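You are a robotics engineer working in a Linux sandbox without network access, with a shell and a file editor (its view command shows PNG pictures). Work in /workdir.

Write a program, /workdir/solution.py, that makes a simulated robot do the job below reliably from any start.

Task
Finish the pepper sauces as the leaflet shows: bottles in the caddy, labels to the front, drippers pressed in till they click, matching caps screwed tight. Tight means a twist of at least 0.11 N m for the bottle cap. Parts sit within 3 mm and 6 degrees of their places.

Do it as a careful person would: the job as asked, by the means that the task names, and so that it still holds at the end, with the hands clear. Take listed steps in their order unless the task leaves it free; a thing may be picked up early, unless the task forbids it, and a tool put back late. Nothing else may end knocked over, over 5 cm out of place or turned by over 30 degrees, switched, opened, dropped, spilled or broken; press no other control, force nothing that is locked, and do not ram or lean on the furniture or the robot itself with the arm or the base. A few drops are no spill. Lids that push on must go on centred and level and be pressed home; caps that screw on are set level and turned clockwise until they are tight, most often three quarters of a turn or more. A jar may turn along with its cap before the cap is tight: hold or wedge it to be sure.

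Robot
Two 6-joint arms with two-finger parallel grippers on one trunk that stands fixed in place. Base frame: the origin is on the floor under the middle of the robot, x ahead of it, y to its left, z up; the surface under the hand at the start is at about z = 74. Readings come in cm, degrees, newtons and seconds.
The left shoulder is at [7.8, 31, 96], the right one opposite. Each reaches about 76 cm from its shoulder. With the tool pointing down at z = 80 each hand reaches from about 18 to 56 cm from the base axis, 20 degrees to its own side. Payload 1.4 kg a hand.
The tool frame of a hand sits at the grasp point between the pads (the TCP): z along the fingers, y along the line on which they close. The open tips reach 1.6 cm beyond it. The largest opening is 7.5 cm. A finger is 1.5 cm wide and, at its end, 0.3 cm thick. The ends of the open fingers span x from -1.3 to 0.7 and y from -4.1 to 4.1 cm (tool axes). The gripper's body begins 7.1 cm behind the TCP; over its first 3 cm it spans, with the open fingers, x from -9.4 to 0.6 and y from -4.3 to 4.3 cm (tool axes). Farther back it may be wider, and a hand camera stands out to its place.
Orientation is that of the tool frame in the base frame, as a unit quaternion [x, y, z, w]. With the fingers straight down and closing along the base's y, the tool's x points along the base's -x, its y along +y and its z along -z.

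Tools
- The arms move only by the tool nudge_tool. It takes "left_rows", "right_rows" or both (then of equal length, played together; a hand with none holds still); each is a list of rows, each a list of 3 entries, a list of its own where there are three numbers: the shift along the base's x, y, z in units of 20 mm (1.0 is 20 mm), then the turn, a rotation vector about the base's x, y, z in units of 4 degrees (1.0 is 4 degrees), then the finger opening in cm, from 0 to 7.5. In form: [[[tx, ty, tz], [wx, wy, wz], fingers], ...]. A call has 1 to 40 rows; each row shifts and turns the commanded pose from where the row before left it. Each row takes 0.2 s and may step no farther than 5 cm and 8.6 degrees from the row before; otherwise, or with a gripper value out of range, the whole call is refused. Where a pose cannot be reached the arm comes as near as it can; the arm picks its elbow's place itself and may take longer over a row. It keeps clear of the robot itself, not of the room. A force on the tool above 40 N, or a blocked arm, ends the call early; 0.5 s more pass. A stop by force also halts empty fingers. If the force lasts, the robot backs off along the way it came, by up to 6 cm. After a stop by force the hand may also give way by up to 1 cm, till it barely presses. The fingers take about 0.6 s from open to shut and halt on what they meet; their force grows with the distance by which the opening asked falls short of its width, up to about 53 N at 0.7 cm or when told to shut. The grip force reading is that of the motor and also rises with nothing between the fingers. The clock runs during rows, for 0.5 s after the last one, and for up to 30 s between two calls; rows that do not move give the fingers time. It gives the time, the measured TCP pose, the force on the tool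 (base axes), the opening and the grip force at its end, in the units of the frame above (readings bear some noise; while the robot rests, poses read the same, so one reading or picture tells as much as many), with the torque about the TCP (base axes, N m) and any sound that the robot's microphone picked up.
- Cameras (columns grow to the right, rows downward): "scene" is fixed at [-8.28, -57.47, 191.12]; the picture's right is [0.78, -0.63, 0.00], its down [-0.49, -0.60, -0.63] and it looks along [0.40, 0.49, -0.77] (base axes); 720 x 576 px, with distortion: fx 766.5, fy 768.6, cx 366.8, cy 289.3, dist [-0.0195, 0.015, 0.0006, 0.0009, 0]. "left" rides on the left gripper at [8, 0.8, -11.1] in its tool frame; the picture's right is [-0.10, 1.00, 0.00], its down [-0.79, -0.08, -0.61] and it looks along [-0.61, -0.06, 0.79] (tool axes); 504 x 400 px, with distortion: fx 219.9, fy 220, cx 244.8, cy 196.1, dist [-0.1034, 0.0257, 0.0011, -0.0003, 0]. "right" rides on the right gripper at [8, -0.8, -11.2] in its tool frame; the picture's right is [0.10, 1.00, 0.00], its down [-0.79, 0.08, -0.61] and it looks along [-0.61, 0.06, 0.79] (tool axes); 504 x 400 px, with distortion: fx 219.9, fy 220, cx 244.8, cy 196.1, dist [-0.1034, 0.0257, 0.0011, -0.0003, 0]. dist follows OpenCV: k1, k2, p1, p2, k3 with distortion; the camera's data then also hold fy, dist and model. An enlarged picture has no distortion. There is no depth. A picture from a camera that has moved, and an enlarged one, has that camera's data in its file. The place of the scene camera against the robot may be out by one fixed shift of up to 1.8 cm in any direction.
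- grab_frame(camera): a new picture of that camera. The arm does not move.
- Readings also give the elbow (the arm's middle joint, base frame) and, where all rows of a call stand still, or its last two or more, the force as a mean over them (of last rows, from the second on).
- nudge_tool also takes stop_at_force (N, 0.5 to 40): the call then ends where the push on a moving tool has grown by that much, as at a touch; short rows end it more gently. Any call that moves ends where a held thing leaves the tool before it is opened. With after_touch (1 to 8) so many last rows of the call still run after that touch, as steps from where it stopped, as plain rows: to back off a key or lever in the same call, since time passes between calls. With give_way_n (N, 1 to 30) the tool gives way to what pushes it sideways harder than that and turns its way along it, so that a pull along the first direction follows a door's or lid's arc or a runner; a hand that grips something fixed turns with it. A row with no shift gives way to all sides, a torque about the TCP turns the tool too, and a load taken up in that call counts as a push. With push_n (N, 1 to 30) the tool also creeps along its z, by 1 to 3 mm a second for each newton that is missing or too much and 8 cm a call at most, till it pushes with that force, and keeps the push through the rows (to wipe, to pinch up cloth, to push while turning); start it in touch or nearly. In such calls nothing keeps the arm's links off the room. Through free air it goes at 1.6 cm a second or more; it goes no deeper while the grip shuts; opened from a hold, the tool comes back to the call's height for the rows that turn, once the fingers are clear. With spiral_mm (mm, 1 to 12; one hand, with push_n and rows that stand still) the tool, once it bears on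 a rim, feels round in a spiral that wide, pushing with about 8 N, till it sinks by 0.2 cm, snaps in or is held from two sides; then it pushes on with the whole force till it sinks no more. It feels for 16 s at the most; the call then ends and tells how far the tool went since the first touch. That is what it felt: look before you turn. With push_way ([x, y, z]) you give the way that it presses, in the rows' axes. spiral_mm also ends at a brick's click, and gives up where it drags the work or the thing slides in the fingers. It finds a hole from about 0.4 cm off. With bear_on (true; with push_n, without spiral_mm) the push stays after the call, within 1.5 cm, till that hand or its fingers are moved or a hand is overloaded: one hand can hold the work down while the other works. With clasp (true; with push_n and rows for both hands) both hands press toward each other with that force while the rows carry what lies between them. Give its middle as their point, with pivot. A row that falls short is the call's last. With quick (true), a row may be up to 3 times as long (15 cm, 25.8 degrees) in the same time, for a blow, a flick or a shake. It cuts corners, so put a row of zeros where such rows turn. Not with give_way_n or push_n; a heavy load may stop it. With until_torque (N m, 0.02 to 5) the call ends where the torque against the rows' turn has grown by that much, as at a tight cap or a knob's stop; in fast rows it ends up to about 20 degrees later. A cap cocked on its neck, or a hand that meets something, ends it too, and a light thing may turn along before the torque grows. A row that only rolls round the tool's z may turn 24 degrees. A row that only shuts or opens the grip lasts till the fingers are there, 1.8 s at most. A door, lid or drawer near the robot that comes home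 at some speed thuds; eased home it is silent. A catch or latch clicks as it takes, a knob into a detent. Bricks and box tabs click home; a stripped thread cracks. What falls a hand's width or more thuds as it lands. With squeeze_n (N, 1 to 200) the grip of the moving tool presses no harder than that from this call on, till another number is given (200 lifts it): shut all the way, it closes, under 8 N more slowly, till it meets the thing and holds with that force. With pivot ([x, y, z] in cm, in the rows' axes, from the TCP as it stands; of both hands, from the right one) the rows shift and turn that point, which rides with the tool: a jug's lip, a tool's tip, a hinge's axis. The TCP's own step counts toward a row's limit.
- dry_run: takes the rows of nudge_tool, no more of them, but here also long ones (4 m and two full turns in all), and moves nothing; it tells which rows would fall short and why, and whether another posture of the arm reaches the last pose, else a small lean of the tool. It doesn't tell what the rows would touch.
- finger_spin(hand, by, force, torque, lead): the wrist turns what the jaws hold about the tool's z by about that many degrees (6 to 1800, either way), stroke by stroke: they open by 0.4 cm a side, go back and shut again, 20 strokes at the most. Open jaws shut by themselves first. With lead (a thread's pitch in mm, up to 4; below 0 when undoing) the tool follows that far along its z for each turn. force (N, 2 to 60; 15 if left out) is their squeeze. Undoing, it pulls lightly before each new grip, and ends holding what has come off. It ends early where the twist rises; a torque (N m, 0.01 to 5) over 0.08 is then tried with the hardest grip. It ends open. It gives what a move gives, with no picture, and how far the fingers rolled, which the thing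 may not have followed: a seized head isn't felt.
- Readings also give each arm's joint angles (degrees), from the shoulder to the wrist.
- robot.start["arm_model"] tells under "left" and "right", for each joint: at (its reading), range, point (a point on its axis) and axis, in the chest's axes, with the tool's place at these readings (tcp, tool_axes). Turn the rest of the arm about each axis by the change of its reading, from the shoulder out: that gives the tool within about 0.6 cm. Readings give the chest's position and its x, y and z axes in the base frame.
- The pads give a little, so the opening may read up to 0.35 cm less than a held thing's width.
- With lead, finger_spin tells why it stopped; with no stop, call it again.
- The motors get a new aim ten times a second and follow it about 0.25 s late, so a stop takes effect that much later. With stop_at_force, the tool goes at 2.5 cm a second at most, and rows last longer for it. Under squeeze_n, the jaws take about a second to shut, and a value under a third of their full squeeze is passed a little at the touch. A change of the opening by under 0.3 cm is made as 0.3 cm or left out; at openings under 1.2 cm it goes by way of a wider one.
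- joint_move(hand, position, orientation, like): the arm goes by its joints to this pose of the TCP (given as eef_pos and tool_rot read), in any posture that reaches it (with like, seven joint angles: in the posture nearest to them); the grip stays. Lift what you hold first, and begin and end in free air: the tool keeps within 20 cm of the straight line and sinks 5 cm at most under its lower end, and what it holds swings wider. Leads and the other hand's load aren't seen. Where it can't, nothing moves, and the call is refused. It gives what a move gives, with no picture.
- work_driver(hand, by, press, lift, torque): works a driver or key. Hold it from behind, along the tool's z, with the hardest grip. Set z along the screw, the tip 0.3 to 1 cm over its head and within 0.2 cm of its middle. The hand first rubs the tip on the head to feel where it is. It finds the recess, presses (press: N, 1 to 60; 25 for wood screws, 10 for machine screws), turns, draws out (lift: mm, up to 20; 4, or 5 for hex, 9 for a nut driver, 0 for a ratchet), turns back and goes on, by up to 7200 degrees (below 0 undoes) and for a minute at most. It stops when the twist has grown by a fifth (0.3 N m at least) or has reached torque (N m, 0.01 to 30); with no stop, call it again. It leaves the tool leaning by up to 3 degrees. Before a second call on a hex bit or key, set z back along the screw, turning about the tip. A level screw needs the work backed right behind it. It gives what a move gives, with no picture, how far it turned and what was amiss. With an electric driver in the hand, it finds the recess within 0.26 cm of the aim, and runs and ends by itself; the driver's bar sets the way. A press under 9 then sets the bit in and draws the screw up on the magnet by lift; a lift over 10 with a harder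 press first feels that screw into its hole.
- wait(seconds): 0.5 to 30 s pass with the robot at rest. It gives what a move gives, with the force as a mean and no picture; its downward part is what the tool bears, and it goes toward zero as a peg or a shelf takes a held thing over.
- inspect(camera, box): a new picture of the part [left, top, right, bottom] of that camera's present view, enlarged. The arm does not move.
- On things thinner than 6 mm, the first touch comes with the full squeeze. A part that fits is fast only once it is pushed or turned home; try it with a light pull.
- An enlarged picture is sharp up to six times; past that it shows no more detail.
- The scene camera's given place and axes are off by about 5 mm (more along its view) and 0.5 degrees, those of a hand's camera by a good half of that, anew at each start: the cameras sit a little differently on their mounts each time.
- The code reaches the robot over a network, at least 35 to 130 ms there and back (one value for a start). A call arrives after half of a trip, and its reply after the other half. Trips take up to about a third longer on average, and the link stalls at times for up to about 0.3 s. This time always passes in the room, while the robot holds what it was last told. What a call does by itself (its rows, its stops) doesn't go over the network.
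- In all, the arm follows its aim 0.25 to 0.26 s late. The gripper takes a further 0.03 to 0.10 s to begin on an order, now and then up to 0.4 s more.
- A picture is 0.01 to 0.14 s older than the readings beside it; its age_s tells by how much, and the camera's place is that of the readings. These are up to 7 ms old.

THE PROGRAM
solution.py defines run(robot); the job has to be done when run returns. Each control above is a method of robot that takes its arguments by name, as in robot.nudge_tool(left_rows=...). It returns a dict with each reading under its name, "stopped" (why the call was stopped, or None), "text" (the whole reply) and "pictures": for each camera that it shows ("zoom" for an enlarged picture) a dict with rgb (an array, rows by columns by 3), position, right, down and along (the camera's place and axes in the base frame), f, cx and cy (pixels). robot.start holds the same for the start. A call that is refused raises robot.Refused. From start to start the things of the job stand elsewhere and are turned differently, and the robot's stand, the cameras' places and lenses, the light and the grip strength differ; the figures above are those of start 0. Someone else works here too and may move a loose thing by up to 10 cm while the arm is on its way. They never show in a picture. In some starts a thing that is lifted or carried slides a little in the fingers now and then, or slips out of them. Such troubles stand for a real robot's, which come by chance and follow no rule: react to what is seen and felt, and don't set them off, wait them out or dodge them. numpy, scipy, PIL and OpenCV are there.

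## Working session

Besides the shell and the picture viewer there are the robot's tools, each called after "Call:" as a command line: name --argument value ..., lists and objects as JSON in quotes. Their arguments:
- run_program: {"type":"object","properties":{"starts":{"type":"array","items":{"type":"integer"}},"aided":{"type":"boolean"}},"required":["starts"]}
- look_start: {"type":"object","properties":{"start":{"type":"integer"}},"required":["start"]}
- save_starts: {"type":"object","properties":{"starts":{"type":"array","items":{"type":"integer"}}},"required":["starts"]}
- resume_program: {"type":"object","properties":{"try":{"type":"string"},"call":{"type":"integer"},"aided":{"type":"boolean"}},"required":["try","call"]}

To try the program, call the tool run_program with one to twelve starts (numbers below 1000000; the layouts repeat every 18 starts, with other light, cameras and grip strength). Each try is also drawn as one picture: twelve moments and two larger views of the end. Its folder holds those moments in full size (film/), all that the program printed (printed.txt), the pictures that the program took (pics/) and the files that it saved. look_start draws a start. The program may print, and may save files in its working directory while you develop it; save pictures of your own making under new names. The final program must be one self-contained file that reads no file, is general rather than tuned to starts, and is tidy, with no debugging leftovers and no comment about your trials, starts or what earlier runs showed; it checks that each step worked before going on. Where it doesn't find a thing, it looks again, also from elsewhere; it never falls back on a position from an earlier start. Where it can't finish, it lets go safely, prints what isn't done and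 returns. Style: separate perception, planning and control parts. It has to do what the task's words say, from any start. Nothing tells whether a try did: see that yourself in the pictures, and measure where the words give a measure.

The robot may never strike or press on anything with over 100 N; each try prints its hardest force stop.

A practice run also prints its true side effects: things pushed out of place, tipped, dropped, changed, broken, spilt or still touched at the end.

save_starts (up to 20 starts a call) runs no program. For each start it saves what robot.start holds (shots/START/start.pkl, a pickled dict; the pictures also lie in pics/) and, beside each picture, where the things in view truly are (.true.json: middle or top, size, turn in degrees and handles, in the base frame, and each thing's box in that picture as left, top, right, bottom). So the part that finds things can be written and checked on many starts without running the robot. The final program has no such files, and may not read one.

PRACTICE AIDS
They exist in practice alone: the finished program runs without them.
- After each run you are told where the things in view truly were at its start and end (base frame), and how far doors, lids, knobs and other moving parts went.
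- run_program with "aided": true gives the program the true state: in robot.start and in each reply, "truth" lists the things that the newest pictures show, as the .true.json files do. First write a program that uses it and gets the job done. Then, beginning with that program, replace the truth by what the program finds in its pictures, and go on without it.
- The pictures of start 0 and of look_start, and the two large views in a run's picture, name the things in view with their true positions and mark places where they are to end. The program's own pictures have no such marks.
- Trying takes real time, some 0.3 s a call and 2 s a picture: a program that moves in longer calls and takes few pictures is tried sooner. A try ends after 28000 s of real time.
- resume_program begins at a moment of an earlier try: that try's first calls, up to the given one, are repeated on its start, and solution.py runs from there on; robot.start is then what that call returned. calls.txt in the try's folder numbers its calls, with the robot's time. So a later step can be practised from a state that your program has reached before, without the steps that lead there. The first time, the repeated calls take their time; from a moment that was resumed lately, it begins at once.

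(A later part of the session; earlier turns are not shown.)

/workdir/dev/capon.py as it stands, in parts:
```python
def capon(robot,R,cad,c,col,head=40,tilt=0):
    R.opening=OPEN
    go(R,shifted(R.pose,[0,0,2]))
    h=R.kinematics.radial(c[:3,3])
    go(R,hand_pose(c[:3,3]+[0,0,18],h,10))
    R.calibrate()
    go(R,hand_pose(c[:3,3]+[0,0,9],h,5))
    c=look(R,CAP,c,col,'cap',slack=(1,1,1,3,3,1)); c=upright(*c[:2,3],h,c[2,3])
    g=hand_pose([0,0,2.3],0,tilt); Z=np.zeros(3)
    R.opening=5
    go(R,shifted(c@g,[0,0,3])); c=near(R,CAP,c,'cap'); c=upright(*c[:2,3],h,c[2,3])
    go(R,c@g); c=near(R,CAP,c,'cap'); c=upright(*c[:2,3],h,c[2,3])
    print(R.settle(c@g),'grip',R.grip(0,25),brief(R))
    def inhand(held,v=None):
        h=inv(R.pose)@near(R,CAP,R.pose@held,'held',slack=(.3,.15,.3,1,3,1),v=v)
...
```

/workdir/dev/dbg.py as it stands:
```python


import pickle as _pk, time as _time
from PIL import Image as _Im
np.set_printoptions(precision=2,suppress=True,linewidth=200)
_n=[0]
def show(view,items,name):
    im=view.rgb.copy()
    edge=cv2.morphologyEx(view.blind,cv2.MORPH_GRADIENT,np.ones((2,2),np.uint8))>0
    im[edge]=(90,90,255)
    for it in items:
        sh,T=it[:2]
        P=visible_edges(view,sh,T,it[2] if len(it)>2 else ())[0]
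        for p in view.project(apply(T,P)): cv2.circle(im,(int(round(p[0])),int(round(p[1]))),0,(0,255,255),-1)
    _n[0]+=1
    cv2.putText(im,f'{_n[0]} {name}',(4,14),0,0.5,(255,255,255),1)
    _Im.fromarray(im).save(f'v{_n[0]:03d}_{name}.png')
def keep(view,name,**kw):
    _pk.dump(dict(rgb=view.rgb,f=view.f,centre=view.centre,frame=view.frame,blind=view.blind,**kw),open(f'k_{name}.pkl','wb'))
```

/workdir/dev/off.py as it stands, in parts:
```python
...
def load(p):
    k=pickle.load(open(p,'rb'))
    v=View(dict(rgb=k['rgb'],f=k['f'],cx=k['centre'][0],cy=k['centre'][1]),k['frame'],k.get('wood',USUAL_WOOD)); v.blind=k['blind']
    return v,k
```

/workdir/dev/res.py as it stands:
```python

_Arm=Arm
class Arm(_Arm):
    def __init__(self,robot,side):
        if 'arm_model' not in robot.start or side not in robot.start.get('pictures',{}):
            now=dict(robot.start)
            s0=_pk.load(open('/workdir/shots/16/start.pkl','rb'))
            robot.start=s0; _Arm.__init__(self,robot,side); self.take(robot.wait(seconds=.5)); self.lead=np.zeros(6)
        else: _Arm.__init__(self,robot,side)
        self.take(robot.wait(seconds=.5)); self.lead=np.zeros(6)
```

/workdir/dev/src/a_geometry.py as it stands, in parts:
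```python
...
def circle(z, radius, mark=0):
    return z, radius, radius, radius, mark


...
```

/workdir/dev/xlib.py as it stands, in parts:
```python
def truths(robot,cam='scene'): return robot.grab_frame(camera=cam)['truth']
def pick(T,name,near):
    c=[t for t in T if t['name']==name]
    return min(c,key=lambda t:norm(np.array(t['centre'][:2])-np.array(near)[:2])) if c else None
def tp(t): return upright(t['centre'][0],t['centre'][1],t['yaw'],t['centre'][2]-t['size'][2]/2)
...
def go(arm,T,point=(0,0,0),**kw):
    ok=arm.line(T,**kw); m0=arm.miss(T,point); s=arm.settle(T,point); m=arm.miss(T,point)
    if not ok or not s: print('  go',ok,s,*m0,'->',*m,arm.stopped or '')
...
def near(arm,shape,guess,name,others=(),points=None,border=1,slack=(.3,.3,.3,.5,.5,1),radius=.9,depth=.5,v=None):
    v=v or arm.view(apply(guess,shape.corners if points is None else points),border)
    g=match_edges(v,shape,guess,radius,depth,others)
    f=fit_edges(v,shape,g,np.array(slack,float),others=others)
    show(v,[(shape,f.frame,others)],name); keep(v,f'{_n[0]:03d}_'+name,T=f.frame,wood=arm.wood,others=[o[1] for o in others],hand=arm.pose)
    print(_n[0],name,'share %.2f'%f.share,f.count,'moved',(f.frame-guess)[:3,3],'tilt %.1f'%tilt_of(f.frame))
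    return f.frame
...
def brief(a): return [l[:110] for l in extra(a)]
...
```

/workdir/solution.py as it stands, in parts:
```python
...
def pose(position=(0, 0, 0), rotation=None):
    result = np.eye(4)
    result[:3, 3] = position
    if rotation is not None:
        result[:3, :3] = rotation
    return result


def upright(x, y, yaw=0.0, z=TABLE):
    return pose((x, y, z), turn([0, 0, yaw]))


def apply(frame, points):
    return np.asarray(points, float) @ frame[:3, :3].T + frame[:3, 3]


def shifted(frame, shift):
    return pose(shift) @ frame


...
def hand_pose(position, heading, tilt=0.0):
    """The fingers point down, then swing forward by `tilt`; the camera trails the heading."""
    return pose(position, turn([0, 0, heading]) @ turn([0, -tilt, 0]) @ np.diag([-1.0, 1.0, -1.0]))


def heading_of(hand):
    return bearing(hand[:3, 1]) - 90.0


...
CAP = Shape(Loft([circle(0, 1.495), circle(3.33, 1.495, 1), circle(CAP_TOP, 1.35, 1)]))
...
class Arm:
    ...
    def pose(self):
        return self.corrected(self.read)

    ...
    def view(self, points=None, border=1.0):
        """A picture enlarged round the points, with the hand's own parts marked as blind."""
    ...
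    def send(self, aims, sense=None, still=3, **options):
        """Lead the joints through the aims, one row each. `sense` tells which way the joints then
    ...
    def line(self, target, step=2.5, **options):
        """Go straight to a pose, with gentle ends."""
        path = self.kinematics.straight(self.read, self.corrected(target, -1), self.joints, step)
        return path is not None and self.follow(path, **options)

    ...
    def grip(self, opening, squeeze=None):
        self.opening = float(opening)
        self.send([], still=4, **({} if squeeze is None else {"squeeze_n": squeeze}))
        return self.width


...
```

View /workdir/runs/017_start16/film.png

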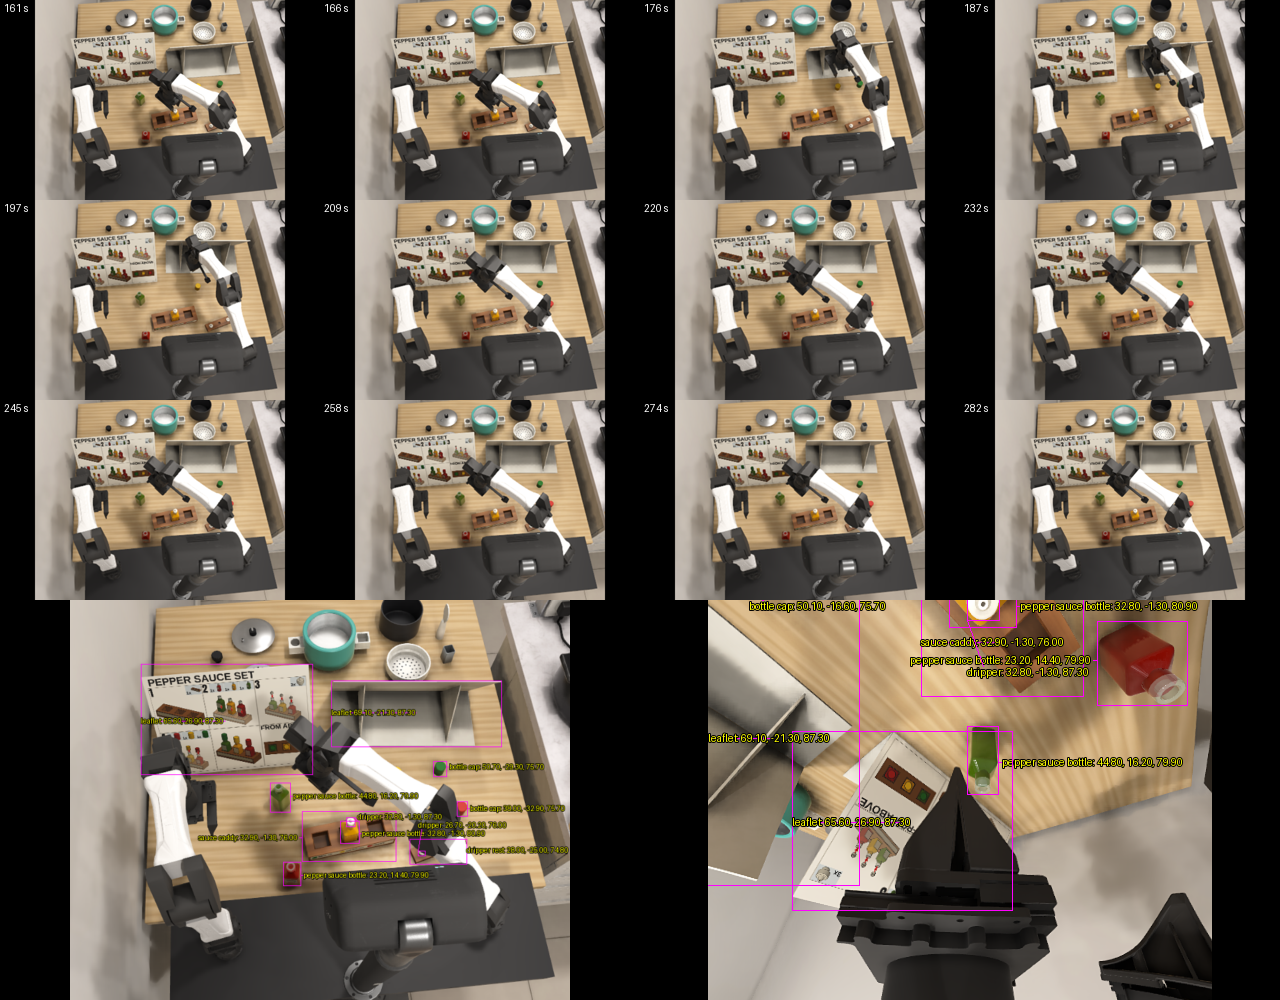

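```bash
cd /workdir/dev; sed -i 's/go(R,hand_pose(c\[:3,3\]+\[0,0,18\],h,10))/go(R,hand_pose(c[:3,3]+[-4,0,18],h,25))/; s/go(R,hand_pose(c\[:3,3\]+\[0,0,9\],h,5))/go(R,hand_pose(c[:3,3]+[-3,0,9],h,25))/' capon.py
cat > e14.py <<'E'
def run(robot):
    L=Arm(robot,'left');R=Arm(robot,'right')
    T=truths(robot); cad=tp(pick(T,'sauce caddy',(0,0)))
    rep,b=capon(robot,R,cad,upright(50.1,-16.6),'yellow',tilt=22)
    R.lead*=0; R.send([R.joints]); R.grip(5); rep()
    c=apply(b,[0,0,10.44+2.3])
    go(R,shifted(R.pose,[0,0,4]))
    h=120
    go(R,hand_pose(c+[0,0,4],h,0))
    def cap():
        cp=near(R,CAP,upright(*c[:2],0,c[2]-2.3),'cap',slack=(.3,.3,.3,3,3,1)); return cp[:3,3]+[0,0,2.3]
    c=cap(); go(R,hand_pose(c,h,0)); c=cap(); go(R,hand_pose(c,h,0))
    robot.wait(seconds=.5); print('MARK',c,R.error,R.mount[:3,3]-R.given_mount[:3,3])
    R.grip(0,25); rep()
    for stroke in range(3):
        R.line(hand_pose(c-[0,0,1],h,0),free=False); rep()
        while h>-40:
            h-=20
            ok=R.line(hand_pose(c-[0,0,1],h,0),free=False,until_torque=.15); rep()
            if R.stopped: break
        if R.stopped: break
        R.line(hand_pose(c,h,0),free=False)
        R.grip(5); rep()
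        h=120
        go(R,hand_pose(c,h,0))
        c=cap()
        go(R,hand_pose(c,h,0))
        R.grip(0,25); rep()
    show(R.view(apply(upright(*c[:2],0,c[2]-2.3),CAP.corners),2),[],'in')
    robot.wait(seconds=.5)
E
cat src/[a-d]_*.py dbg.py xlib.py res.py capon.py e14.py > ../solution.py
```

```text
(no output)
```

Call:
resume_program --try "014_start16" --call 124 --aided true

```text
start 16: the program ran to its end; ended at 383 s after 168 calls; force stops 0; side effects: ps yellow cap is still touched; picture: runs/018_start16/film.png
truly, at the start (base frame, cm): sauce caddy middle [32.9, -1.3, 76.0], turned -83.0 degrees; pepper sauce bottle middle [44.8, 16.2, 79.9], turned 134.0 degrees; pepper sauce bottle middle [43.4, 32.8, 79.9], turned -161.0 degrees; pepper sauce bottle middle [23.2, 14.4, 79.9], turned -98.0 degrees; dripper middle [26.9, -20.2, 76.0], turned -75.0 degrees; bottle cap middle [50.7, -29.3, 75.7], turned -90.0 degrees; dripper middle [28.2, -25.0, 76.0], turned -75.0 degrees; bottle cap middle [50.1, -16.6, 75.7], turned -84.0 degrees; dripper middle [29.5, -29.8, 76.0], turned -75.0 degrees; bottle cap middle [38.0, -32.9, 75.7], turned -113.0 degrees; dripper rest middle [28.2, -25.0, 74.8], turned -75.0 degrees; measuring cup middle [25.0, -61.0, 93.6], turned -90.0 degrees; leaflet middle [66.6, -22.0, 87.3], turned 90.0 degrees; rice jar middle [36.5, -63.0, 99.2], turned -80.0 degrees
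truly, at the end (base frame, cm): sauce caddy middle [32.9, -1.4, 76.0], turned -83.0 degrees; pepper sauce bottle middle [44.8, 16.2, 79.9], turned 134.0 degrees; pepper sauce bottle middle [32.8, -1.4, 80.9], turned -174.0 degrees; pepper sauce bottle middle [23.2, 14.4, 79.9], turned -98.0 degrees; dripper middle [26.7, -20.2, 76.0], turned -75.0 degrees; bottle cap middle [50.7, -29.3, 75.7], turned -90.0 degrees; dripper middle [32.8, -1.4, 87.3], turned -47.0 degrees; bottle cap middle [32.8, -1.4, 87.5], turned 180.0 degrees; bottle cap middle [38.0, -32.9, 75.7], turned -113.0 degrees; dripper rest middle [28.0, -25.0, 74.8], turned -74.0 degrees; leaflet middle [66.6, -22.0, 87.3], turned 90.0 degrees; leaflet middle [65.6, 26.9, 87.3], turned -90.0 degrees
24  7.16] [-0.15  0.01  0.05] ['stops so far: 1, the hardest at 101 N']
   truth [ 0.    0.   -0.95] 0 -21.0 b [32.9, -1.4, 80.9] -173.0 -83.0 vision [-1.71  0.29 -1.02] [-0.53 -1.2   1.01] [ 0.05 -0.09  0.02] ['stops so far: 1, the hardest at 101 N']
18 cap share 0.86 338 moved [ 0.5  -0.55  0.67] tilt 0.6
   truth [ 0.    0.   -0.95] 0 -21.0 b [32.9, -1.4, 80.9] -173.0 -83.0 vision [-0.27 -1.35 -0.05] [-0.16  0.77 -0.65] [-0.04 -0.05  0.06] ['stops so far: 1, the hardest at 101 N']
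   truth [ 0.    0.   -0.95] 0 -21.0 b [32.9, -1.4, 80.9] -173.0 -83.0 vision [-0.3  -1.33 -0.25] [0.31 2.73 9.96] [-0.13  0.18 -0.03] ['stops so far: 1, the hardest at 101 N']
   truth [-0.1  -0.1  -0.95] 1 -40.0 b [32.8, -1.4, 80.9] -174.0 -83.0 vision [-0.54 -1.36 -0.24] [-2.2  -2.07  3.71] [-0.16  0.11  0.03] ['stops so far: 1, the hardest at 101 N']
   truth [-0.1  -0.1  -0.95] 1 -60.0 b [32.8, -1.4, 80.9] -174.0 -83.0 vision [-0.72 -1.24 -0.23] [-2.2  -2.1   2.44] [-0.08  0.06  0.06] ['stops so far: 1, the hardest at 101 N']
   truth [-0.2   0.   -0.95] 1 -80.0 b [32.8, -1.4, 80.9] -175.0 -83.0 vision [-0.78 -1.06 -0.23] [-2.54 -3.2   2.53] [0.01 0.05 0.07] ['stops so far: 1, the hardest at 101 N']
   truth [-0.2   0.   -0.95] 2 -100.0 b [32.7, -1.4, 80.9] -174.0 -83.0 vision [-0.85 -0.85 -0.22] [0.64 0.24 7.78] [0.02 0.07 0.08] ['stops so far: 1, the hardest at 101 N']
   truth [-0.2   0.1  -1.05] 2 -120.0 b [32.7, -1.3, 81.0] -174.0 -83.0 vision [-0.81 -0.58 -0.04] [3.36 2.03 5.42] [-0.03  0.09  0.07] ['stops so far: 1, the hardest at 101 N']
   truth [-0.2   0.2  -1.05] 2 -140.0 b [32.7, -1.3, 81.0] -174.0 -83.0 vision [-0.73 -0.33  0.01] [3.12 1.08 5.23] [-0.07 -0.01  0.08] ['stops so far: 1, the hardest at 101 N']
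   truth [-0.2   0.2  -1.05] 2 -161.0 b [32.7, -1.2, 81.0] -174.0 -83.0 vision [-0.61 -0.16  0.04] [2.97 0.74 6.33] [-0.1  -0.03  0.06] ['stops so far: 1, the hardest at 101 N']
   truth [-0.1   0.2  -1.15] 2 179.0 b [32.7, -1.2, 81.0] -174.0 -83.0 vision [-0.39 -0.09  0.07] [2.19 0.5  6.02] [-0.13  0.01  0.08] ['stops so far: 1, the hardest at 101 N']
   truth [ 0.    0.   -1.05] 0 180.0 b [32.9, -1.4, 80.9] -174.0 -83.0 vision [-0.61  0.09  0.23] [1.21 0.51 0.1 ] [ 0.01 -0.03  0.04] ['stops so far: 1, the hardest at 101 N']
19 cap share 0.87 314 moved [-0.05 -0.07 -0.16] tilt 0.6
   truth [ 0.    0.   -1.05] 0 180.0 b [32.8, -1.4, 80.9] -174.0 -83.0 vision [-0.4  -1.45 -0.7 ] [ 0.96  0.67 -0.12] [0.   0.   0.02] ['stops so far: 1, the hardest at 101 N']
```

```bash
cd /workdir; sed "s/\['stops so far: 1, the hardest at 101 N'\]//; s/vision//" $(ls -d runs/* | tail -1)/printed.txt | cut -c1-230
```

```text
1 cap score 0.92 share 0.94 180 at [ 50.48 -16.17  74.02] yaw 1.4 tilt 0.3 err [-2.45  1.43 -1.52 -0.04]
2 cap share 0.94 306 moved [-0.14 -0.04  0.11] tilt 0.4
3 cap share 0.91 282 moved [ 0.01  0.03 -0.05] tilt 0.2
True grip 2.85 
4 held share 0.96 181 moved [-0.02  0.07 -0.01] tilt 0.3
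   held [-0.02  0.03  0.16] [ 0.3   0.28 -0.31]
5 held share 0.97 181 moved [-0.    0.01  0.04] tilt 0.8
   held [-0.01  0.04  0.2 ] [ 0.38  0.36 -0.27]
6 cad score 0.66 share 0.87 285 at [32.36 -0.18 74.2 ] yaw -84.3 tilt 0.3 err [-2.55  1.47 -1.54 -0.18]
7 held share 0.98 127 moved [ 0.03  0.02 -0.04] tilt 0.6
   held [0.02 0.04 0.16] [ 0.55 -0.   -0.18]
8 neck share 0.64 164 moved [-0.16  0.06 -0.02] tilt 0.9
   truth [0.1  0.2  3.35] 1 -61.0 b [32.8, -1.3, 80.9] -172.0 -83.0  [0.15 0.15 3.33] [-0.3  -0.54 -0.33] [ 0.01  0.03 -0.01] 
9 held share 0.97 139 moved [ 0.01 -0.01 -0.  ] tilt 0.1
   held [0.02 0.03 0.16] [ 0.42  0.13 -0.13]
10 neck share 0.68 160 moved [ 0.12  0.3  -0.37] tilt 1.6
   truth [0.   0.2  2.15] 1 -61.0 b [32.8, -1.3, 80.9] -172.0 -83.0  [-0.04 -0.01  2.44] [0.2  0.   1.37] [-0.04  0.01  0.01] 
11 held share 0.99 155 moved [ 0.    0.01 -0.  ] tilt 0.1
   held [0.02 0.03 0.15] [0.48 0.16 0.  ]
12 neck share 0.76 147 moved [ 0.17 -0.02 -0.  ] tilt 1.5
   truth [0.   0.2  0.75] 1 -62.0 b [32.8, -1.3, 80.9] -172.0 -83.0  [-0.08  0.05  1.06] [-0.95 -1.08 -0.16] [0.03 0.   0.02] 
   truth [0.2  0.2  0.75] 2 -61.0 b [32.8, -1.3, 80.9] -173.0 -83.0  [ 0.03 -0.01  1.05] [-1.05 -1.23 -0.51] [ 0.01  0.03 -0.03] 
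   truth [0.1  0.1  0.15] 2 -61.0 b [32.8, -1.3, 80.9] -173.0 -83.0  [-0.07 -0.15  0.43] [-0.79 -1.43  0.23] [0.02 0.06 0.02] 
   truth [ 0.    0.   -0.45] 3 -61.0 b [32.8, -1.3, 80.9] -173.0 -83.0  [-0.18 -0.21 -0.19] [-1.04 -0.9   0.55] [-0.04  0.04  0.02] 
   truth [ 0.    0.2  -0.65] 1 -61.0 b [32.8, -1.3, 80.9] -173.0 -83.0  [-0.17 -0.11 -0.42] [-1.22 -1.46  1.91] [-0.01  0.12 -0.03] 
   truth [ 0.    0.2  -0.65] 1 -61.0 b [32.8, -1.3, 80.9] -173.0 -83.0  [-0.18 -0.06 -0.47] [-2.04 -2.96  4.98] [-0.01  0.11  0.03] 
13 held share 0.95 173 moved [-0.01 -0.01  0.03] tilt 0.6
   held [0.01 0.03 0.18] [ 0.62 -1.28  0.12]
14 neck share 0.81 96 moved [ 0.05 -0.06 -0.16] tilt 0.7
   truth [ 0.    0.2  -0.65] 1 -61.0 b [32.8, -1.3, 80.9] -173.0 -83.0  [-0.21 -0.19 -0.3 ] [-2.04 -2.96  4.98] [-0.01  0.11  0.03] 
   truth [ 0.    0.   -0.65] 0 -61.0 b [32.8, -1.4, 80.9] -173.0 -83.0  [-0.36 -0.4  -1.31] [-0.85 -1.25  0.77] [ 0.    0.03 -0.02] 
15 cap share 0.31 119 moved [-0.96 -0.46 -0.32] tilt 1.8
16 cap share 0.44 165 moved [-0.33  0.15  0.29] tilt 1.0
MARK [31.33 -0.33 87.37] [-2.55  1.47 -1.54 -0.18] [-0.22 -0.24  0.2 ]
   truth [ 0.    0.   -0.65] 0 -61.0 b [32.8, -1.4, 80.9] -173.0 -83.0  [-0.77 -0.85 -0.74] [ 0.32 -0.37 -0.49] [0.01 0.   0.  ] 
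   truth [ 0.    0.   -0.65] 0 -61.0 b [32.8, -1.4, 80.9] -173.0 -83.0  [-0.79 -0.84 -0.91] [0.7  1.82 8.15] [-0.12  0.15  0.02] 
   truth [-0.1  -0.1  -0.65] 1 -80.0 b [32.8, -1.4, 80.9] -173.0 -83.0  [-0.81 -0.87 -0.93] [-1.68 -1.71  2.98] [-0.14  0.07  0.04] 
   truth [-0.1   0.   -0.65] 2 -100.0 b [32.7, -1.5, 80.9] -174.0 -83.0  [-0.8 -0.8 -0.9] [-0.8  -1.34  3.81] [-0.09  0.06  0.09] 
   truth [-0.3   0.   -0.75] 2 -120.0 b [32.7, -1.5, 81.0] -174.0 -83.0  [-0.8  -0.73 -0.86] [-0.44 -1.43  3.11] [-0.11 -0.02  0.08] 
   truth [-0.4  -0.1  -0.75] 3 -140.0 b [32.7, -1.4, 81.0] -173.0 -83.0  [-0.76 -0.57 -0.86] [ 1.73 -0.12  9.99] [-0.11  0.02  0.07] 
   truth [-0.3   0.   -0.85] 3 -161.0 b [32.6, -1.4, 81.0] -173.0 -83.0  [-0.71 -0.41 -0.8 ] [ 4.16  1.47 10.72] [-0.1  0.   0.1] 
   truth [-0.4   0.   -0.75] 3 179.0 b [32.6, -1.4, 81.0] -173.0 -83.0  [-0.62 -0.39 -0.62] [4.5  0.6  6.92] [-0.13 -0.01  0.08] 
   truth [-0.4   0.1  -0.75] 4 159.0 b [32.6, -1.2, 81.0] -173.0 -83.0  [-0.54 -0.29 -0.58] [3.8  0.13 7.28] [-0.15  0.    0.04] 
   truth [-0.5   0.3  -0.75] 4 139.0 b [32.6, -1.2, 81.0] -173.0 -83.0  [-0.52 -0.21 -0.51] [ 4.2  -1.16  8.29] [-0.2  -0.01  0.04] 
   truth [ 0.    0.   -0.85] 0 139.0 b [32.9, -1.4, 80.9] -173.0 -83.0  [-2.08  0.12 -1.16] [ 0.01 -0.94  1.17] [-0.01 -0.07  0.02] 
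17 cap share 0.53 192 moved [ 0.12  0.16 -0.03] tilt 0.5
   truth [ 0.1   0.   -0.85] 0 139.0 b [32.9, -1.4, 80.9] -173.0 -83.0  [-0.66 -0.81 -0.78] [-1.71 -2.17 -0.25] [ 0.03 -0.06 -0.05] 
   truth [ 0.    0.   -0.85] 0 139.0 b [32.9, -1.4, 80.9] -173.0 -83.0  [-0.78 -0.75 -0.88] [0.37 1.65 8.83] [-0.09  0.18 -0.03] 
   truth [-0.1  -0.1  -0.85] 1 120.0 b [32.8, -1.4, 80.9] -174.0 -83.0  [-0.73 -0.86 -0.86] [-2.08 -2.12  3.19] [-0.1   0.04  0.07] 
   truth [-0.2  -0.1  -0.75] 2 100.0 b [32.7, -1.4, 80.9] -174.0 -83.0  [-0.82 -0.79 -0.86] [-1.02 -1.86  2.94] [-0.09  0.02  0.05] 
   truth [-0.3   0.   -0.95] 2 80.0 b [32.7, -1.4, 81.0] -174.0 -83.0  [-0.82 -0.69 -0.8 ] [-1.   -2.72  2.95] [-0.04 -0.06  0.05] 
   truth [-0.3   0.   -0.95] 3 60.0 b [32.7, -1.4, 81.0] -173.0 -83.0  [-0.75 -0.52 -0.8 ] [ 2.65  1.32 10.51] [-0.1   0.06  0.06] 
   truth [-0.3   0.   -0.95] 3 40.0 b [32.6, -1.3, 81.0] -173.0 -83.0  [-0.72 -0.33 -0.71] [3.78 1.12 9.88] [-0.04  0.07  0.07] 
   truth [-0.4   0.   -0.95] 3 19.0 b [32.6, -1.3, 81.0] -173.0 -83.0  [-0.64 -0.3  -0.57] [4.09 0.82 6.53] [-0.13 -0.01  0.08] 
   truth [-0.4   0.1  -0.95] 3 -1.0 b [32.6, -1.2, 81.0] -173.0 -83.0  [-0.52 -0.24 -0.52] [ 4.02 -0.55  6.83] [-0.12 -0.04  0.05] 
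   truth [-0.5   0.3  -0.95] 4 -21.0 b [32.6, -1.2, 81.0] -173.0 -83.0  [-0.53 -0.15 -0.45] [ 3.64 -1.24  7.16] [-0.15  0.01  0.05] 
   truth [ 0.    0.   -0.95] 0 -21.0 b [32.9, -1.4, 80.9] -173.0 -83.0  [-1.71  0.29 -1.02] [-0.53 -1.2   1.01] [ 0.05 -0.09  0.02] 
18 cap share 0.86 338 moved [ 0.5  -0.55  0.67] tilt 0.6
   truth [ 0.    0.   -0.95] 0 -21.0 b [32.9, -1.4, 80.9] -173.0 -83.0  [-0.27 -1.35 -0.05] [-0.16  0.77 -0.65] [-0.04 -0.05  0.06] 
   truth [ 0.    0.   -0.95] 0 -21.0 b [32.9, -1.4, 80.9] -173.0 -83.0  [-0.3  -1.33 -0.25] [0.31 2.73 9.96] [-0.13  0.18 -0.03] 
   truth [-0.1  -0.1  -0.95] 1 -40.0 b [32.8, -1.4, 80.9] -174.0 -83.0  [-0.54 -1.36 -0.24] [-2.2  -2.07  3.71] [-0.16  0.11  0.03] 
   truth [-0.1  -0.1  -0.95] 1 -60.0 b [32.8, -1.4, 80.9] -174.0 -83.0  [-0.72 -1.24 -0.23] [-2.2  -2.1   2.44] [-0.08  0.06  0.06] 
   truth [-0.2   0.   -0.95] 1 -80.0 b [32.8, -1.4, 80.9] -175.0 -83.0  [-0.78 -1.06 -0.23] [-2.54 -3.2   2.53] [0.01 0.05 0.07] 
   truth [-0.2   0.   -0.95] 2 -100.0 b [32.7, -1.4, 80.9] -174.0 -83.0  [-0.85 -0.85 -0.22] [0.64 0.24 7.78] [0.02 0.07 0.08] 
   truth [-0.2   0.1  -1.05] 2 -120.0 b [32.7, -1.3, 81.0] -174.0 -83.0  [-0.81 -0.58 -0.04] [3.36 2.03 5.42] [-0.03  0.09  0.07] 
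   truth [-0.2   0.2  -1.05] 2 -140.0 b [32.7, -1.3, 81.0] -174.0 -83.0  [-0.73 -0.33  0.01] [3.12 1.08 5.23] [-0.07 -0.01  0.08] 
   truth [-0.2   0.2  -1.05] 2 -161.0 b [32.7, -1.2, 81.0] -174.0 -83.0  [-0.61 -0.16  0.04] [2.97 0.74 6.33] [-0.1  -0.03  0.06] 
   truth [-0.1   0.2  -1.15] 2 179.0 b [32.7, -1.2, 81.0] -174.0 -83.0  [-0.39 -0.09  0.07] [2.19 0.5  6.02] [-0.13  0.01  0.08] 
   truth [ 0.    0.   -1.05] 0 180.0 b [32.9, -1.4, 80.9] -174.0 -83.0  [-0.61  0.09  0.23] [1.21 0.51 0.1 ] [ 0.01 -0.03  0.04] 
19 cap share 0.87 314 moved [-0.05 -0.07 -0.16] tilt 0.6
   truth [ 0.    0.   -1.05] 0 180.0 b [32.8, -1.4, 80.9] -174.0 -83.0  [-0.4  -1.45 -0.7 ] [ 0.96  0.67 -0.12] [0.   0.   0.02] 
```

```bash
cd /workdir/dev; tail -5 ../runs/018_start16/calls.txt | cut -c1-200; cat > e15.py <<'E'
def run(robot):
    L=Arm(robot,'left');R=Arm(robot,'right')
    R.error=np.array([-2.55,1.47,-1.54,-0.18]); R.opening=0; R.mount=pose(R.mount[:3,3]+[-.22,-.24,.2],R.mount[:3,:3]); R.calibrated=True
    at=np.array([32.8,-1.3])
    def rep(tag=''):
        T=truths(robot,'right'); tb=pick(T,'pepper sauce bottle',at); td=pick(T,'bottle cap',at); tc=pick(T,'sauce caddy',at)
        print(tag,'cap',np.array(td['centre'])-tb['centre']-[0,0,5.9+1.75],td['tilt'],td['yaw'],'b',tb['yaw'],tc['centre'][:2],tc['yaw'],'h %.0f'%heading_of(R.pose),R.pose[:3,3],R.force,R.torque,brief(R)[1:])
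    c=R.pose[:3,3].copy(); h=120
    rep()
    for stroke in range(3):
        R.line(hand_pose(c-[0,0,.7],h,0),free=False); rep('press')
        while h>-40:
            h-=16
            ok=R.line(hand_pose(c-[0,0,.7],h,0),free=False); rep()
            if R.torque[2]>.3: break
        if R.torque[2]>.3: break
        R.line(hand_pose(c,h,0),free=False)
        R.grip(5); rep('open')
        h=120
        go(R,hand_pose(c,h,0))
        cp=near(R,CAP,upright(*c[:2],0,c[2]-2.3),'cap'); c=cp[:3,3]+[0,0,2.3]
        go(R,hand_pose(c,h,0))
        R.grip(0,25); rep('shut')
    R.line(hand_pose(c,heading_of(R.pose),0),free=False)
    R.grip(5); rep('open')
    go(R,shifted(R.pose,[0,0,4]))
    show(R.view(apply(upright(*c[:2],0,c[2]-2.3),CAP.corners),2),[],'in')
    robot.wait(seconds=.5)
E
cat src/[a-d]_*.py dbg.py xlib.py res.py e15.py > ../solution.py
```

```text
288 378.9 s nudge_tool
289 381.5 s nudge_tool
290 381.6 s grab_frame
291 381.7 s inspect
292 382.9 s wait
```

Call:
resume_program --try "018_start16" --call 292 --aided true

```text
start 16: the program ran to its end; ended at 450 s after 58 calls; force stops 0; side effects: none; picture: runs/019_start16/film.png
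truly, at the start (base frame, cm): sauce caddy middle [32.9, -1.3, 76.0], turned -83.0 degrees; pepper sauce bottle middle [44.8, 16.2, 79.9], turned 134.0 degrees; pepper sauce bottle middle [43.4, 32.8, 79.9], turned -161.0 degrees; pepper sauce bottle middle [23.2, 14.4, 79.9], turned -98.0 degrees; dripper middle [26.9, -20.2, 76.0], turned -75.0 degrees; bottle cap middle [50.7, -29.3, 75.7], turned -90.0 degrees; dripper middle [28.2, -25.0, 76.0], turned -75.0 degrees; bottle cap middle [50.1, -16.6, 75.7], turned -84.0 degrees; dripper middle [29.5, -29.8, 76.0], turned -75.0 degrees; bottle cap middle [38.0, -32.9, 75.7], turned -113.0 degrees; dripper rest middle [28.2, -25.0, 74.8], turned -75.0 degrees; measuring cup middle [25.0, -61.0, 93.6], turned -90.0 degrees; leaflet middle [66.6, -22.0, 87.3], turned 90.0 degrees; rice jar middle [36.5, -63.0, 99.2], turned -80.0 degrees
truly, at the end (base frame, cm): sauce caddy middle [32.9, -1.3, 76.0], turned -83.0 degrees; pepper sauce bottle middle [44.8, 16.2, 79.9], turned 134.0 degrees; pepper sauce bottle middle [32.9, -1.3, 80.9], turned -175.0 degrees; pepper sauce bottle middle [23.2, 14.4, 79.9], turned -98.0 degrees; dripper middle [26.7, -20.2, 76.0], turned -75.0 degrees; bottle cap middle [50.7, -29.3, 75.7], turned -90.0 degrees; dripper middle [32.9, -1.3, 87.3], turned -48.0 degrees; bottle cap middle [32.9, -1.3, 87.3], turned -65.0 degrees; bottle cap middle [38.0, -32.9, 75.7], turned -113.0 degrees; dripper rest middle [28.0, -25.0, 74.8], turned -74.0 degrees; leaflet middle [65.6, 26.9, 87.3], turned -90.0 degrees; leaflet middle [66.6, -22.0, 87.3], turned 90.0 degrees
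0.05  0.07] []
 cap [-0.1   0.   -1.05] 1 147.0 b -175.0 [32.9, -1.3] -83.0 h 88 [31.9  -0.69 87.67] [-1.88 -2.74  0.11] [-0.07 -0.02  0.03] []
 cap [-0.2   0.   -1.05] 1 131.0 b -175.0 [32.9, -1.3] -83.0 h 72 [31.95 -0.57 87.68] [-2.03 -2.87  0.15] [-0.01 -0.03  0.06] []
 cap [-0.2   0.1  -1.15] 2 115.0 b -174.0 [32.9, -1.3] -83.0 h 56 [31.99 -0.52 87.71] [-1.87 -2.8   0.03] [ 0.   -0.02  0.06] []
 cap [-0.3   0.1  -1.15] 2 99.0 b -174.0 [32.9, -1.3] -83.0 h 40 [32.11 -0.42 87.71] [ 0.64 -0.24  5.13] [0.05 0.   0.03] []
 cap [-0.2   0.   -1.15] 2 83.0 b -174.0 [32.9, -1.3] -83.0 h 24 [32.22 -0.4  87.87] [3.   2.41 2.73] [-0.02  0.01  0.05] []
 cap [-0.2   0.1  -1.15] 3 67.0 b -174.0 [32.9, -1.3] -83.0 h 8 [32.3  -0.35 87.9 ] [3.43 2.37 2.95] [-0.01  0.01  0.06] []
 cap [-0.3   0.2  -1.15] 3 51.0 b -174.0 [32.9, -1.3] -83.0 h -8 [32.35 -0.39 87.99] [3.25 2.06 2.84] [-0.06 -0.05  0.1 ] []
 cap [-0.2   0.2  -1.25] 3 34.0 b -174.0 [32.9, -1.3] -83.0 h -24 [32.46 -0.45 88.  ] [3.02 1.36 3.16] [-0.05 -0.02  0.03] []
 cap [-0.2   0.2  -1.25] 3 18.0 b -174.0 [32.9, -1.3] -83.0 h -40 [32.48 -0.45 88.03] [3.25 1.29 3.38] [-0.08 -0.05  0.04] []
open cap [ 0.    0.   -1.25] 0 19.0 b -173.0 [32.9, -1.3] -83.0 h -40 [32.07 -0.49 88.14] [ 1.51  1.31 -0.3 ] [ 0.   -0.02 -0.02] []
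1 cap share 0.83 306 moved [ 0.15 -0.04 -0.14] tilt 0.6
shut cap [ 0.    0.   -1.25] 0 19.0 b -173.0 [32.9, -1.3] -83.0 h -240 [32.   -0.77 87.49] [-1.47 -1.45  0.35] [0.04 0.   0.01] []
press cap [ 0.    0.   -1.25] 0 19.0 b -173.0 [32.9, -1.3] -83.0 h -240 [32.03 -0.73 87.45] [-0.01  1.69  6.47] [-0.02  0.14  0.04] []
 cap [-0.1   0.   -1.25] 0 4.0 b -174.0 [32.9, -1.3] -83.0 h -256 [32.   -0.69 87.48] [-2.3  -2.48  0.99] [0.04 0.1  0.06] []
 cap [-0.1   0.   -1.25] 1 -12.0 b -174.0 [32.9, -1.3] -83.0 h 88 [32.15 -0.61 87.47] [-2.91 -2.49  1.41] [-0.01  0.1   0.05] []
 cap [-0.1   0.   -1.25] 1 -28.0 b -174.0 [32.9, -1.3] -83.0 h 72 [32.16 -0.52 87.49] [-2.69 -2.51  1.58] [0.   0.08 0.05] []
 cap [-0.1   0.   -1.25] 1 -44.0 b -175.0 [32.9, -1.3] -83.0 h 57 [32.26 -0.49 87.53] [-2.44 -3.14  1.81] [0.   0.   0.09] []
 cap [-0.1   0.   -1.25] 1 -59.0 b -175.0 [32.9, -1.3] -83.0 h 42 [32.4  -0.5  87.53] [1.05 0.84 6.22] [-0.03  0.1   0.24] []
 cap [ 0.    0.   -1.25] 1 -66.0 b -176.0 [32.9, -1.3] -83.0 h 27 [32.74 -0.45 87.65] [3.92 2.62 4.14] [-0.1   0.12  0.45] []
open cap [ 0.    0.   -1.25] 0 -65.0 b -175.0 [32.9, -1.3] -83.0 h 27 [31.79 -0.89 87.82] [ 0.49 -0.33 -0.36] [-0.01 -0.05  0.03] []
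```

```bash
cd /workdir; sed "s/\['stops so far: 1, the hardest at 101 N'\]//; s/vision//" $(ls -d runs/* | tail -1)/printed.txt | cut -c1-230
```

```text
 cap [ 0.    0.   -1.05] 0 178.0 b -174.0 [32.9, -1.3] -83.0 h -240 [31.87 -0.69 87.78] [1.26 1.03 0.05] [0.02 0.   0.01] []
press cap [-0.1   0.   -1.05] 0 178.0 b -174.0 [32.9, -1.3] -83.0 h -240 [31.82 -0.67 87.66] [1.88 2.44 6.62] [0.   0.21 0.02] []
 cap [-0.1   0.   -1.05] 1 163.0 b -175.0 [32.9, -1.3] -83.0 h -256 [31.94 -0.72 87.65] [-1.4  -1.87  0.56] [-0.04  0.05  0.07] []
 cap [-0.1   0.   -1.05] 1 147.0 b -175.0 [32.9, -1.3] -83.0 h 88 [31.9  -0.69 87.67] [-1.88 -2.74  0.11] [-0.07 -0.02  0.03] []
 cap [-0.2   0.   -1.05] 1 131.0 b -175.0 [32.9, -1.3] -83.0 h 72 [31.95 -0.57 87.68] [-2.03 -2.87  0.15] [-0.01 -0.03  0.06] []
 cap [-0.2   0.1  -1.15] 2 115.0 b -174.0 [32.9, -1.3] -83.0 h 56 [31.99 -0.52 87.71] [-1.87 -2.8   0.03] [ 0.   -0.02  0.06] []
 cap [-0.3   0.1  -1.15] 2 99.0 b -174.0 [32.9, -1.3] -83.0 h 40 [32.11 -0.42 87.71] [ 0.64 -0.24  5.13] [0.05 0.   0.03] []
 cap [-0.2   0.   -1.15] 2 83.0 b -174.0 [32.9, -1.3] -83.0 h 24 [32.22 -0.4  87.87] [3.   2.41 2.73] [-0.02  0.01  0.05] []
 cap [-0.2   0.1  -1.15] 3 67.0 b -174.0 [32.9, -1.3] -83.0 h 8 [32.3  -0.35 87.9 ] [3.43 2.37 2.95] [-0.01  0.01  0.06] []
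 cap [-0.3   0.2  -1.15] 3 51.0 b -174.0 [32.9, -1.3] -83.0 h -8 [32.35 -0.39 87.99] [3.25 2.06 2.84] [-0.06 -0.05  0.1 ] []
 cap [-0.2   0.2  -1.25] 3 34.0 b -174.0 [32.9, -1.3] -83.0 h -24 [32.46 -0.45 88.  ] [3.02 1.36 3.16] [-0.05 -0.02  0.03] []
 cap [-0.2   0.2  -1.25] 3 18.0 b -174.0 [32.9, -1.3] -83.0 h -40 [32.48 -0.45 88.03] [3.25 1.29 3.38] [-0.08 -0.05  0.04] []
open cap [ 0.    0.   -1.25] 0 19.0 b -173.0 [32.9, -1.3] -83.0 h -40 [32.07 -0.49 88.14] [ 1.51  1.31 -0.3 ] [ 0.   -0.02 -0.02] []
1 cap share 0.83 306 moved [ 0.15 -0.04 -0.14] tilt 0.6
shut cap [ 0.    0.   -1.25] 0 19.0 b -173.0 [32.9, -1.3] -83.0 h -240 [32.   -0.77 87.49] [-1.47 -1.45  0.35] [0.04 0.   0.01] []
press cap [ 0.    0.   -1.25] 0 19.0 b -173.0 [32.9, -1.3] -83.0 h -240 [32.03 -0.73 87.45] [-0.01  1.69  6.47] [-0.02  0.14  0.04] []
 cap [-0.1   0.   -1.25] 0 4.0 b -174.0 [32.9, -1.3] -83.0 h -256 [32.   -0.69 87.48] [-2.3  -2.48  0.99] [0.04 0.1  0.06] []
 cap [-0.1   0.   -1.25] 1 -12.0 b -174.0 [32.9, -1.3] -83.0 h 88 [32.15 -0.61 87.47] [-2.91 -2.49  1.41] [-0.01  0.1   0.05] []
 cap [-0.1   0.   -1.25] 1 -28.0 b -174.0 [32.9, -1.3] -83.0 h 72 [32.16 -0.52 87.49] [-2.69 -2.51  1.58] [0.   0.08 0.05] []
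 cap [-0.1   0.   -1.25] 1 -44.0 b -175.0 [32.9, -1.3] -83.0 h 57 [32.26 -0.49 87.53] [-2.44 -3.14  1.81] [0.   0.   0.09] []
 cap [-0.1   0.   -1.25] 1 -59.0 b -175.0 [32.9, -1.3] -83.0 h 42 [32.4  -0.5  87.53] [1.05 0.84 6.22] [-0.03  0.1   0.24] []
 cap [ 0.    0.   -1.25] 1 -66.0 b -176.0 [32.9, -1.3] -83.0 h 27 [32.74 -0.45 87.65] [3.92 2.62 4.14] [-0.1   0.12  0.45] []
open cap [ 0.    0.   -1.25] 0 -65.0 b -175.0 [32.9, -1.3] -83.0 h 27 [31.79 -0.89 87.82] [ 0.49 -0.33 -0.36] [-0.01 -0.05  0.03] []
```

```bash
cd /workdir/dev; cat > lay.py <<'E'
import json,glob,numpy as np,pickle
L={}
for s in range(18):
    things={}
    for f in glob.glob(f'/workdir/shots/{s}/pics/*.true.json'):
        for t in json.load(open(f))['things']:
            things[(t['name'],*t['centre'])]=t
    L[s]=list(things.values())
pickle.dump(L,open('/workdir/dev/lay.pkl','wb'))
import cv2
S=4
tiles=[]
for s in range(18):
    im=np.full((80*S,120*S,3),255,np.uint8)
    P=lambda p:(int((60-p[1])*S),int((85-p[0])*S))
    for r in (46,55,66):
        cv2.circle(im,P((6,-30)),r*S,(255,180,180),1); cv2.circle(im,P((6,30)),r*S,(180,180,255),1)
    cv2.line(im,P((15,-46)),P((15,46)),(0,0,0),2)
    for t in L[s]:
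        c=np.array(t['centre'][:2]); a=np.radians(t['yaw']); R=np.array([[np.cos(a),-np.sin(a)],[np.sin(a),np.cos(a)]])
        q=[c+R@(np.array(t['size'][:2])/2*k) for k in ((1,1),(-1,1),(-1,-1),(1,-1))]
        col={'sauce caddy':(150,80,0),'pepper sauce bottle':(0,150,0),'bottle cap':(255,0,0),'dripper rest':(200,120,0),'leaflet':(100,100,100)}.get(t['name'],(0,0,0))
        cv2.polylines(im,[np.array([P(p) for p in q])],True,col,2 if t['name']!='dripper' else 1)
        if t['name'] in('sauce caddy','pepper sauce bottle'): cv2.line(im,P(c),P(c+R@[0,-5]),col,1)
    cv2.putText(im,str(s),(5,20),0,.7,(0,0,0),2); cv2.rectangle(im,(0,0),(120*S-1,80*S-1),(0,0,0))
    tiles.append(im)
    print(s,{n:sum(t['name']==n for t in L[s]) for n in ('sauce caddy','pepper sauce bottle','bottle cap','dripper rest','dripper','leaflet')},{t['name'] for t in L[s]}-{'sauce caddy','pepper sauce bottle','bottle cap','dripper rest','dripper','leaflet'})
from PIL import Image
for k in range(2): Image.fromarray(np.vstack([np.hstack(tiles[k*9+i*3:k*9+i*3+3]) for i in range(3)])).save(f'/tmp/lay{k}.png')
E
python3 lay.py
```

```text
0 {'sauce caddy': 1, 'pepper sauce bottle': 3, 'bottle cap': 3, 'dripper rest': 1, 'dripper': 3, 'leaflet': 0} {'lid', 'measuring cup', 'rice jar'}
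1 {'sauce caddy': 1, 'pepper sauce bottle': 3, 'bottle cap': 3, 'dripper rest': 1, 'dripper': 3, 'leaflet': 0} {'lid', 'rice jar'}
2 {'sauce caddy': 1, 'pepper sauce bottle': 3, 'bottle cap': 3, 'dripper rest': 1, 'dripper': 3, 'leaflet': 1} set()Traceback (most recent call last):
  File "/workdir/dev/lay.py", line 20, in <module>
    c=np.array(t['centre'][:2]); a=np.radians(t['yaw']); R=np.array([[np.cos(a),-np.sin(a)],[np.sin(a),np.cos(a)]])
                                              ~^^^^^^^
KeyError: 'yaw'
```

View /tmp/lay0.png

```text
The path /tmp/lay0.png does not exist. Please provide a valid path.
```

View /tmp/lay1.png

```text
The path /tmp/lay1.png does not exist. Please provide a valid path.
```

```bash
cd /workdir/dev; sed -i "s/a=np.radians(t\['yaw'\])/a=np.radians(t.get('yaw',0))/" lay.py; python3 lay.py
```

```text
0 {'sauce caddy': 1, 'pepper sauce bottle': 3, 'bottle cap': 3, 'dripper rest': 1, 'dripper': 3, 'leaflet': 0} {'lid', 'measuring cup', 'rice jar'}
1 {'sauce caddy': 1, 'pepper sauce bottle': 3, 'bottle cap': 3, 'dripper rest': 1, 'dripper': 3, 'leaflet': 0} {'lid', 'rice jar'}
2 {'sauce caddy': 1, 'pepper sauce bottle': 3, 'bottle cap': 3, 'dripper rest': 1, 'dripper': 3, 'leaflet': 1} set()Traceback (most recent call last):
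  File "/workdir/dev/lay.py", line 21, in <module>
    q=[c+R@(np.array(t['size'][:2])/2*k) for k in ((1,1),(-1,1),(-1,-1),(1,-1))]
                     ~^^^^^^^^
KeyError: 'size'
```

View /tmp/lay0.png

```text
The path /tmp/lay0.png does not exist. Please provide a valid path.
```

View /tmp/lay1.png

```text
The path /tmp/lay1.png does not exist. Please provide a valid path.
```

```bash
cd /workdir/dev; sed -i "s/things\[(t\['name'\],\*t\['centre'\])\]=t/things.update({(t['name'],*t['centre']):t} if 'size' in t else {})/" lay.py; python3 lay.py
```

```text
0 {'sauce caddy': 1, 'pepper sauce bottle': 3, 'bottle cap': 3, 'dripper rest': 1, 'dripper': 3, 'leaflet': 0} {'measuring cup', 'lid', 'rice jar'}
1 {'sauce caddy': 1, 'pepper sauce bottle': 3, 'bottle cap': 3, 'dripper rest': 1, 'dripper': 3, 'leaflet': 0} {'lid', 'rice jar'}
2 {'sauce caddy': 1, 'pepper sauce bottle': 3, 'bottle cap': 3, 'dripper rest': 1, 'dripper': 3, 'leaflet': 1} set()
3 {'sauce caddy': 1, 'pepper sauce bottle': 3, 'bottle cap': 3, 'dripper rest': 1, 'dripper': 3, 'leaflet': 0} {'measuring cup', 'lid', 'rice jar', 'rice cooker'}
4 {'sauce caddy': 1, 'pepper sauce bottle': 3, 'bottle cap': 3, 'dripper rest': 1, 'dripper': 3, 'leaflet': 2} {'measuring cup', 'lid', 'rice jar'}
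5 {'sauce caddy': 1, 'pepper sauce bottle': 3, 'bottle cap': 3, 'dripper rest': 1, 'dripper': 3, 'leaflet': 0} {'measuring cup', 'rice jar'}
6 {'sauce caddy': 1, 'pepper sauce bottle': 3, 'bottle cap': 3, 'dripper rest': 1, 'dripper': 3, 'leaflet': 1} set()
7 {'sauce caddy': 1, 'pepper sauce bottle': 3, 'bottle cap': 3, 'dripper rest': 1, 'dripper': 3, 'leaflet': 0} {'measuring cup'}
8 {'sauce caddy': 1, 'pepper sauce bottle': 3, 'bottle cap': 3, 'dripper rest': 1, 'dripper': 3, 'leaflet': 0} {'measuring cup'}
9 {'sauce caddy': 1, 'pepper sauce bottle': 3, 'bottle cap': 3, 'dripper rest': 1, 'dripper': 3, 'leaflet': 2} {'measuring cup', 'lid', 'rice jar'}
10 {'sauce caddy': 1, 'pepper sauce bottle': 3, 'bottle cap': 3, 'dripper rest': 1, 'dripper': 3, 'leaflet': 1} {'measuring cup', 'lid', 'rice jar'}
11 {'sauce caddy': 1, 'pepper sauce bottle': 3, 'bottle cap': 2, 'dripper rest': 1, 'dripper': 3, 'leaflet': 0} {'measuring cup'}
12 {'sauce caddy': 1, 'pepper sauce bottle': 3, 'bottle cap': 3, 'dripper rest': 1, 'dripper': 3, 'leaflet': 1} set()
13 {'sauce caddy': 1, 'pepper sauce bottle': 3, 'bottle cap': 3, 'dripper rest': 1, 'dripper': 3, 'leaflet': 1} {'measuring cup', 'lid', 'rice jar'}
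14 {'sauce caddy': 1, 'pepper sauce bottle': 3, 'bottle cap': 3, 'dripper rest': 1, 'dripper': 3, 'leaflet': 0} {'measuring cup', 'rice jar'}
15 {'sauce caddy': 1, 'pepper sauce bottle': 3, 'bottle cap': 3, 'dripper rest': 1, 'dripper': 3, 'leaflet': 2} set()
16 {'sauce caddy': 1, 'pepper sauce bottle': 3, 'bottle cap': 3, 'dripper rest': 1, 'dripper': 3, 'leaflet': 1} {'measuring cup', 'rice jar'}
17 {'sauce caddy': 1, 'pepper sauce bottle': 3, 'bottle cap': 3, 'dripper rest': 1, 'dripper': 3, 'leaflet': 0} set()
```

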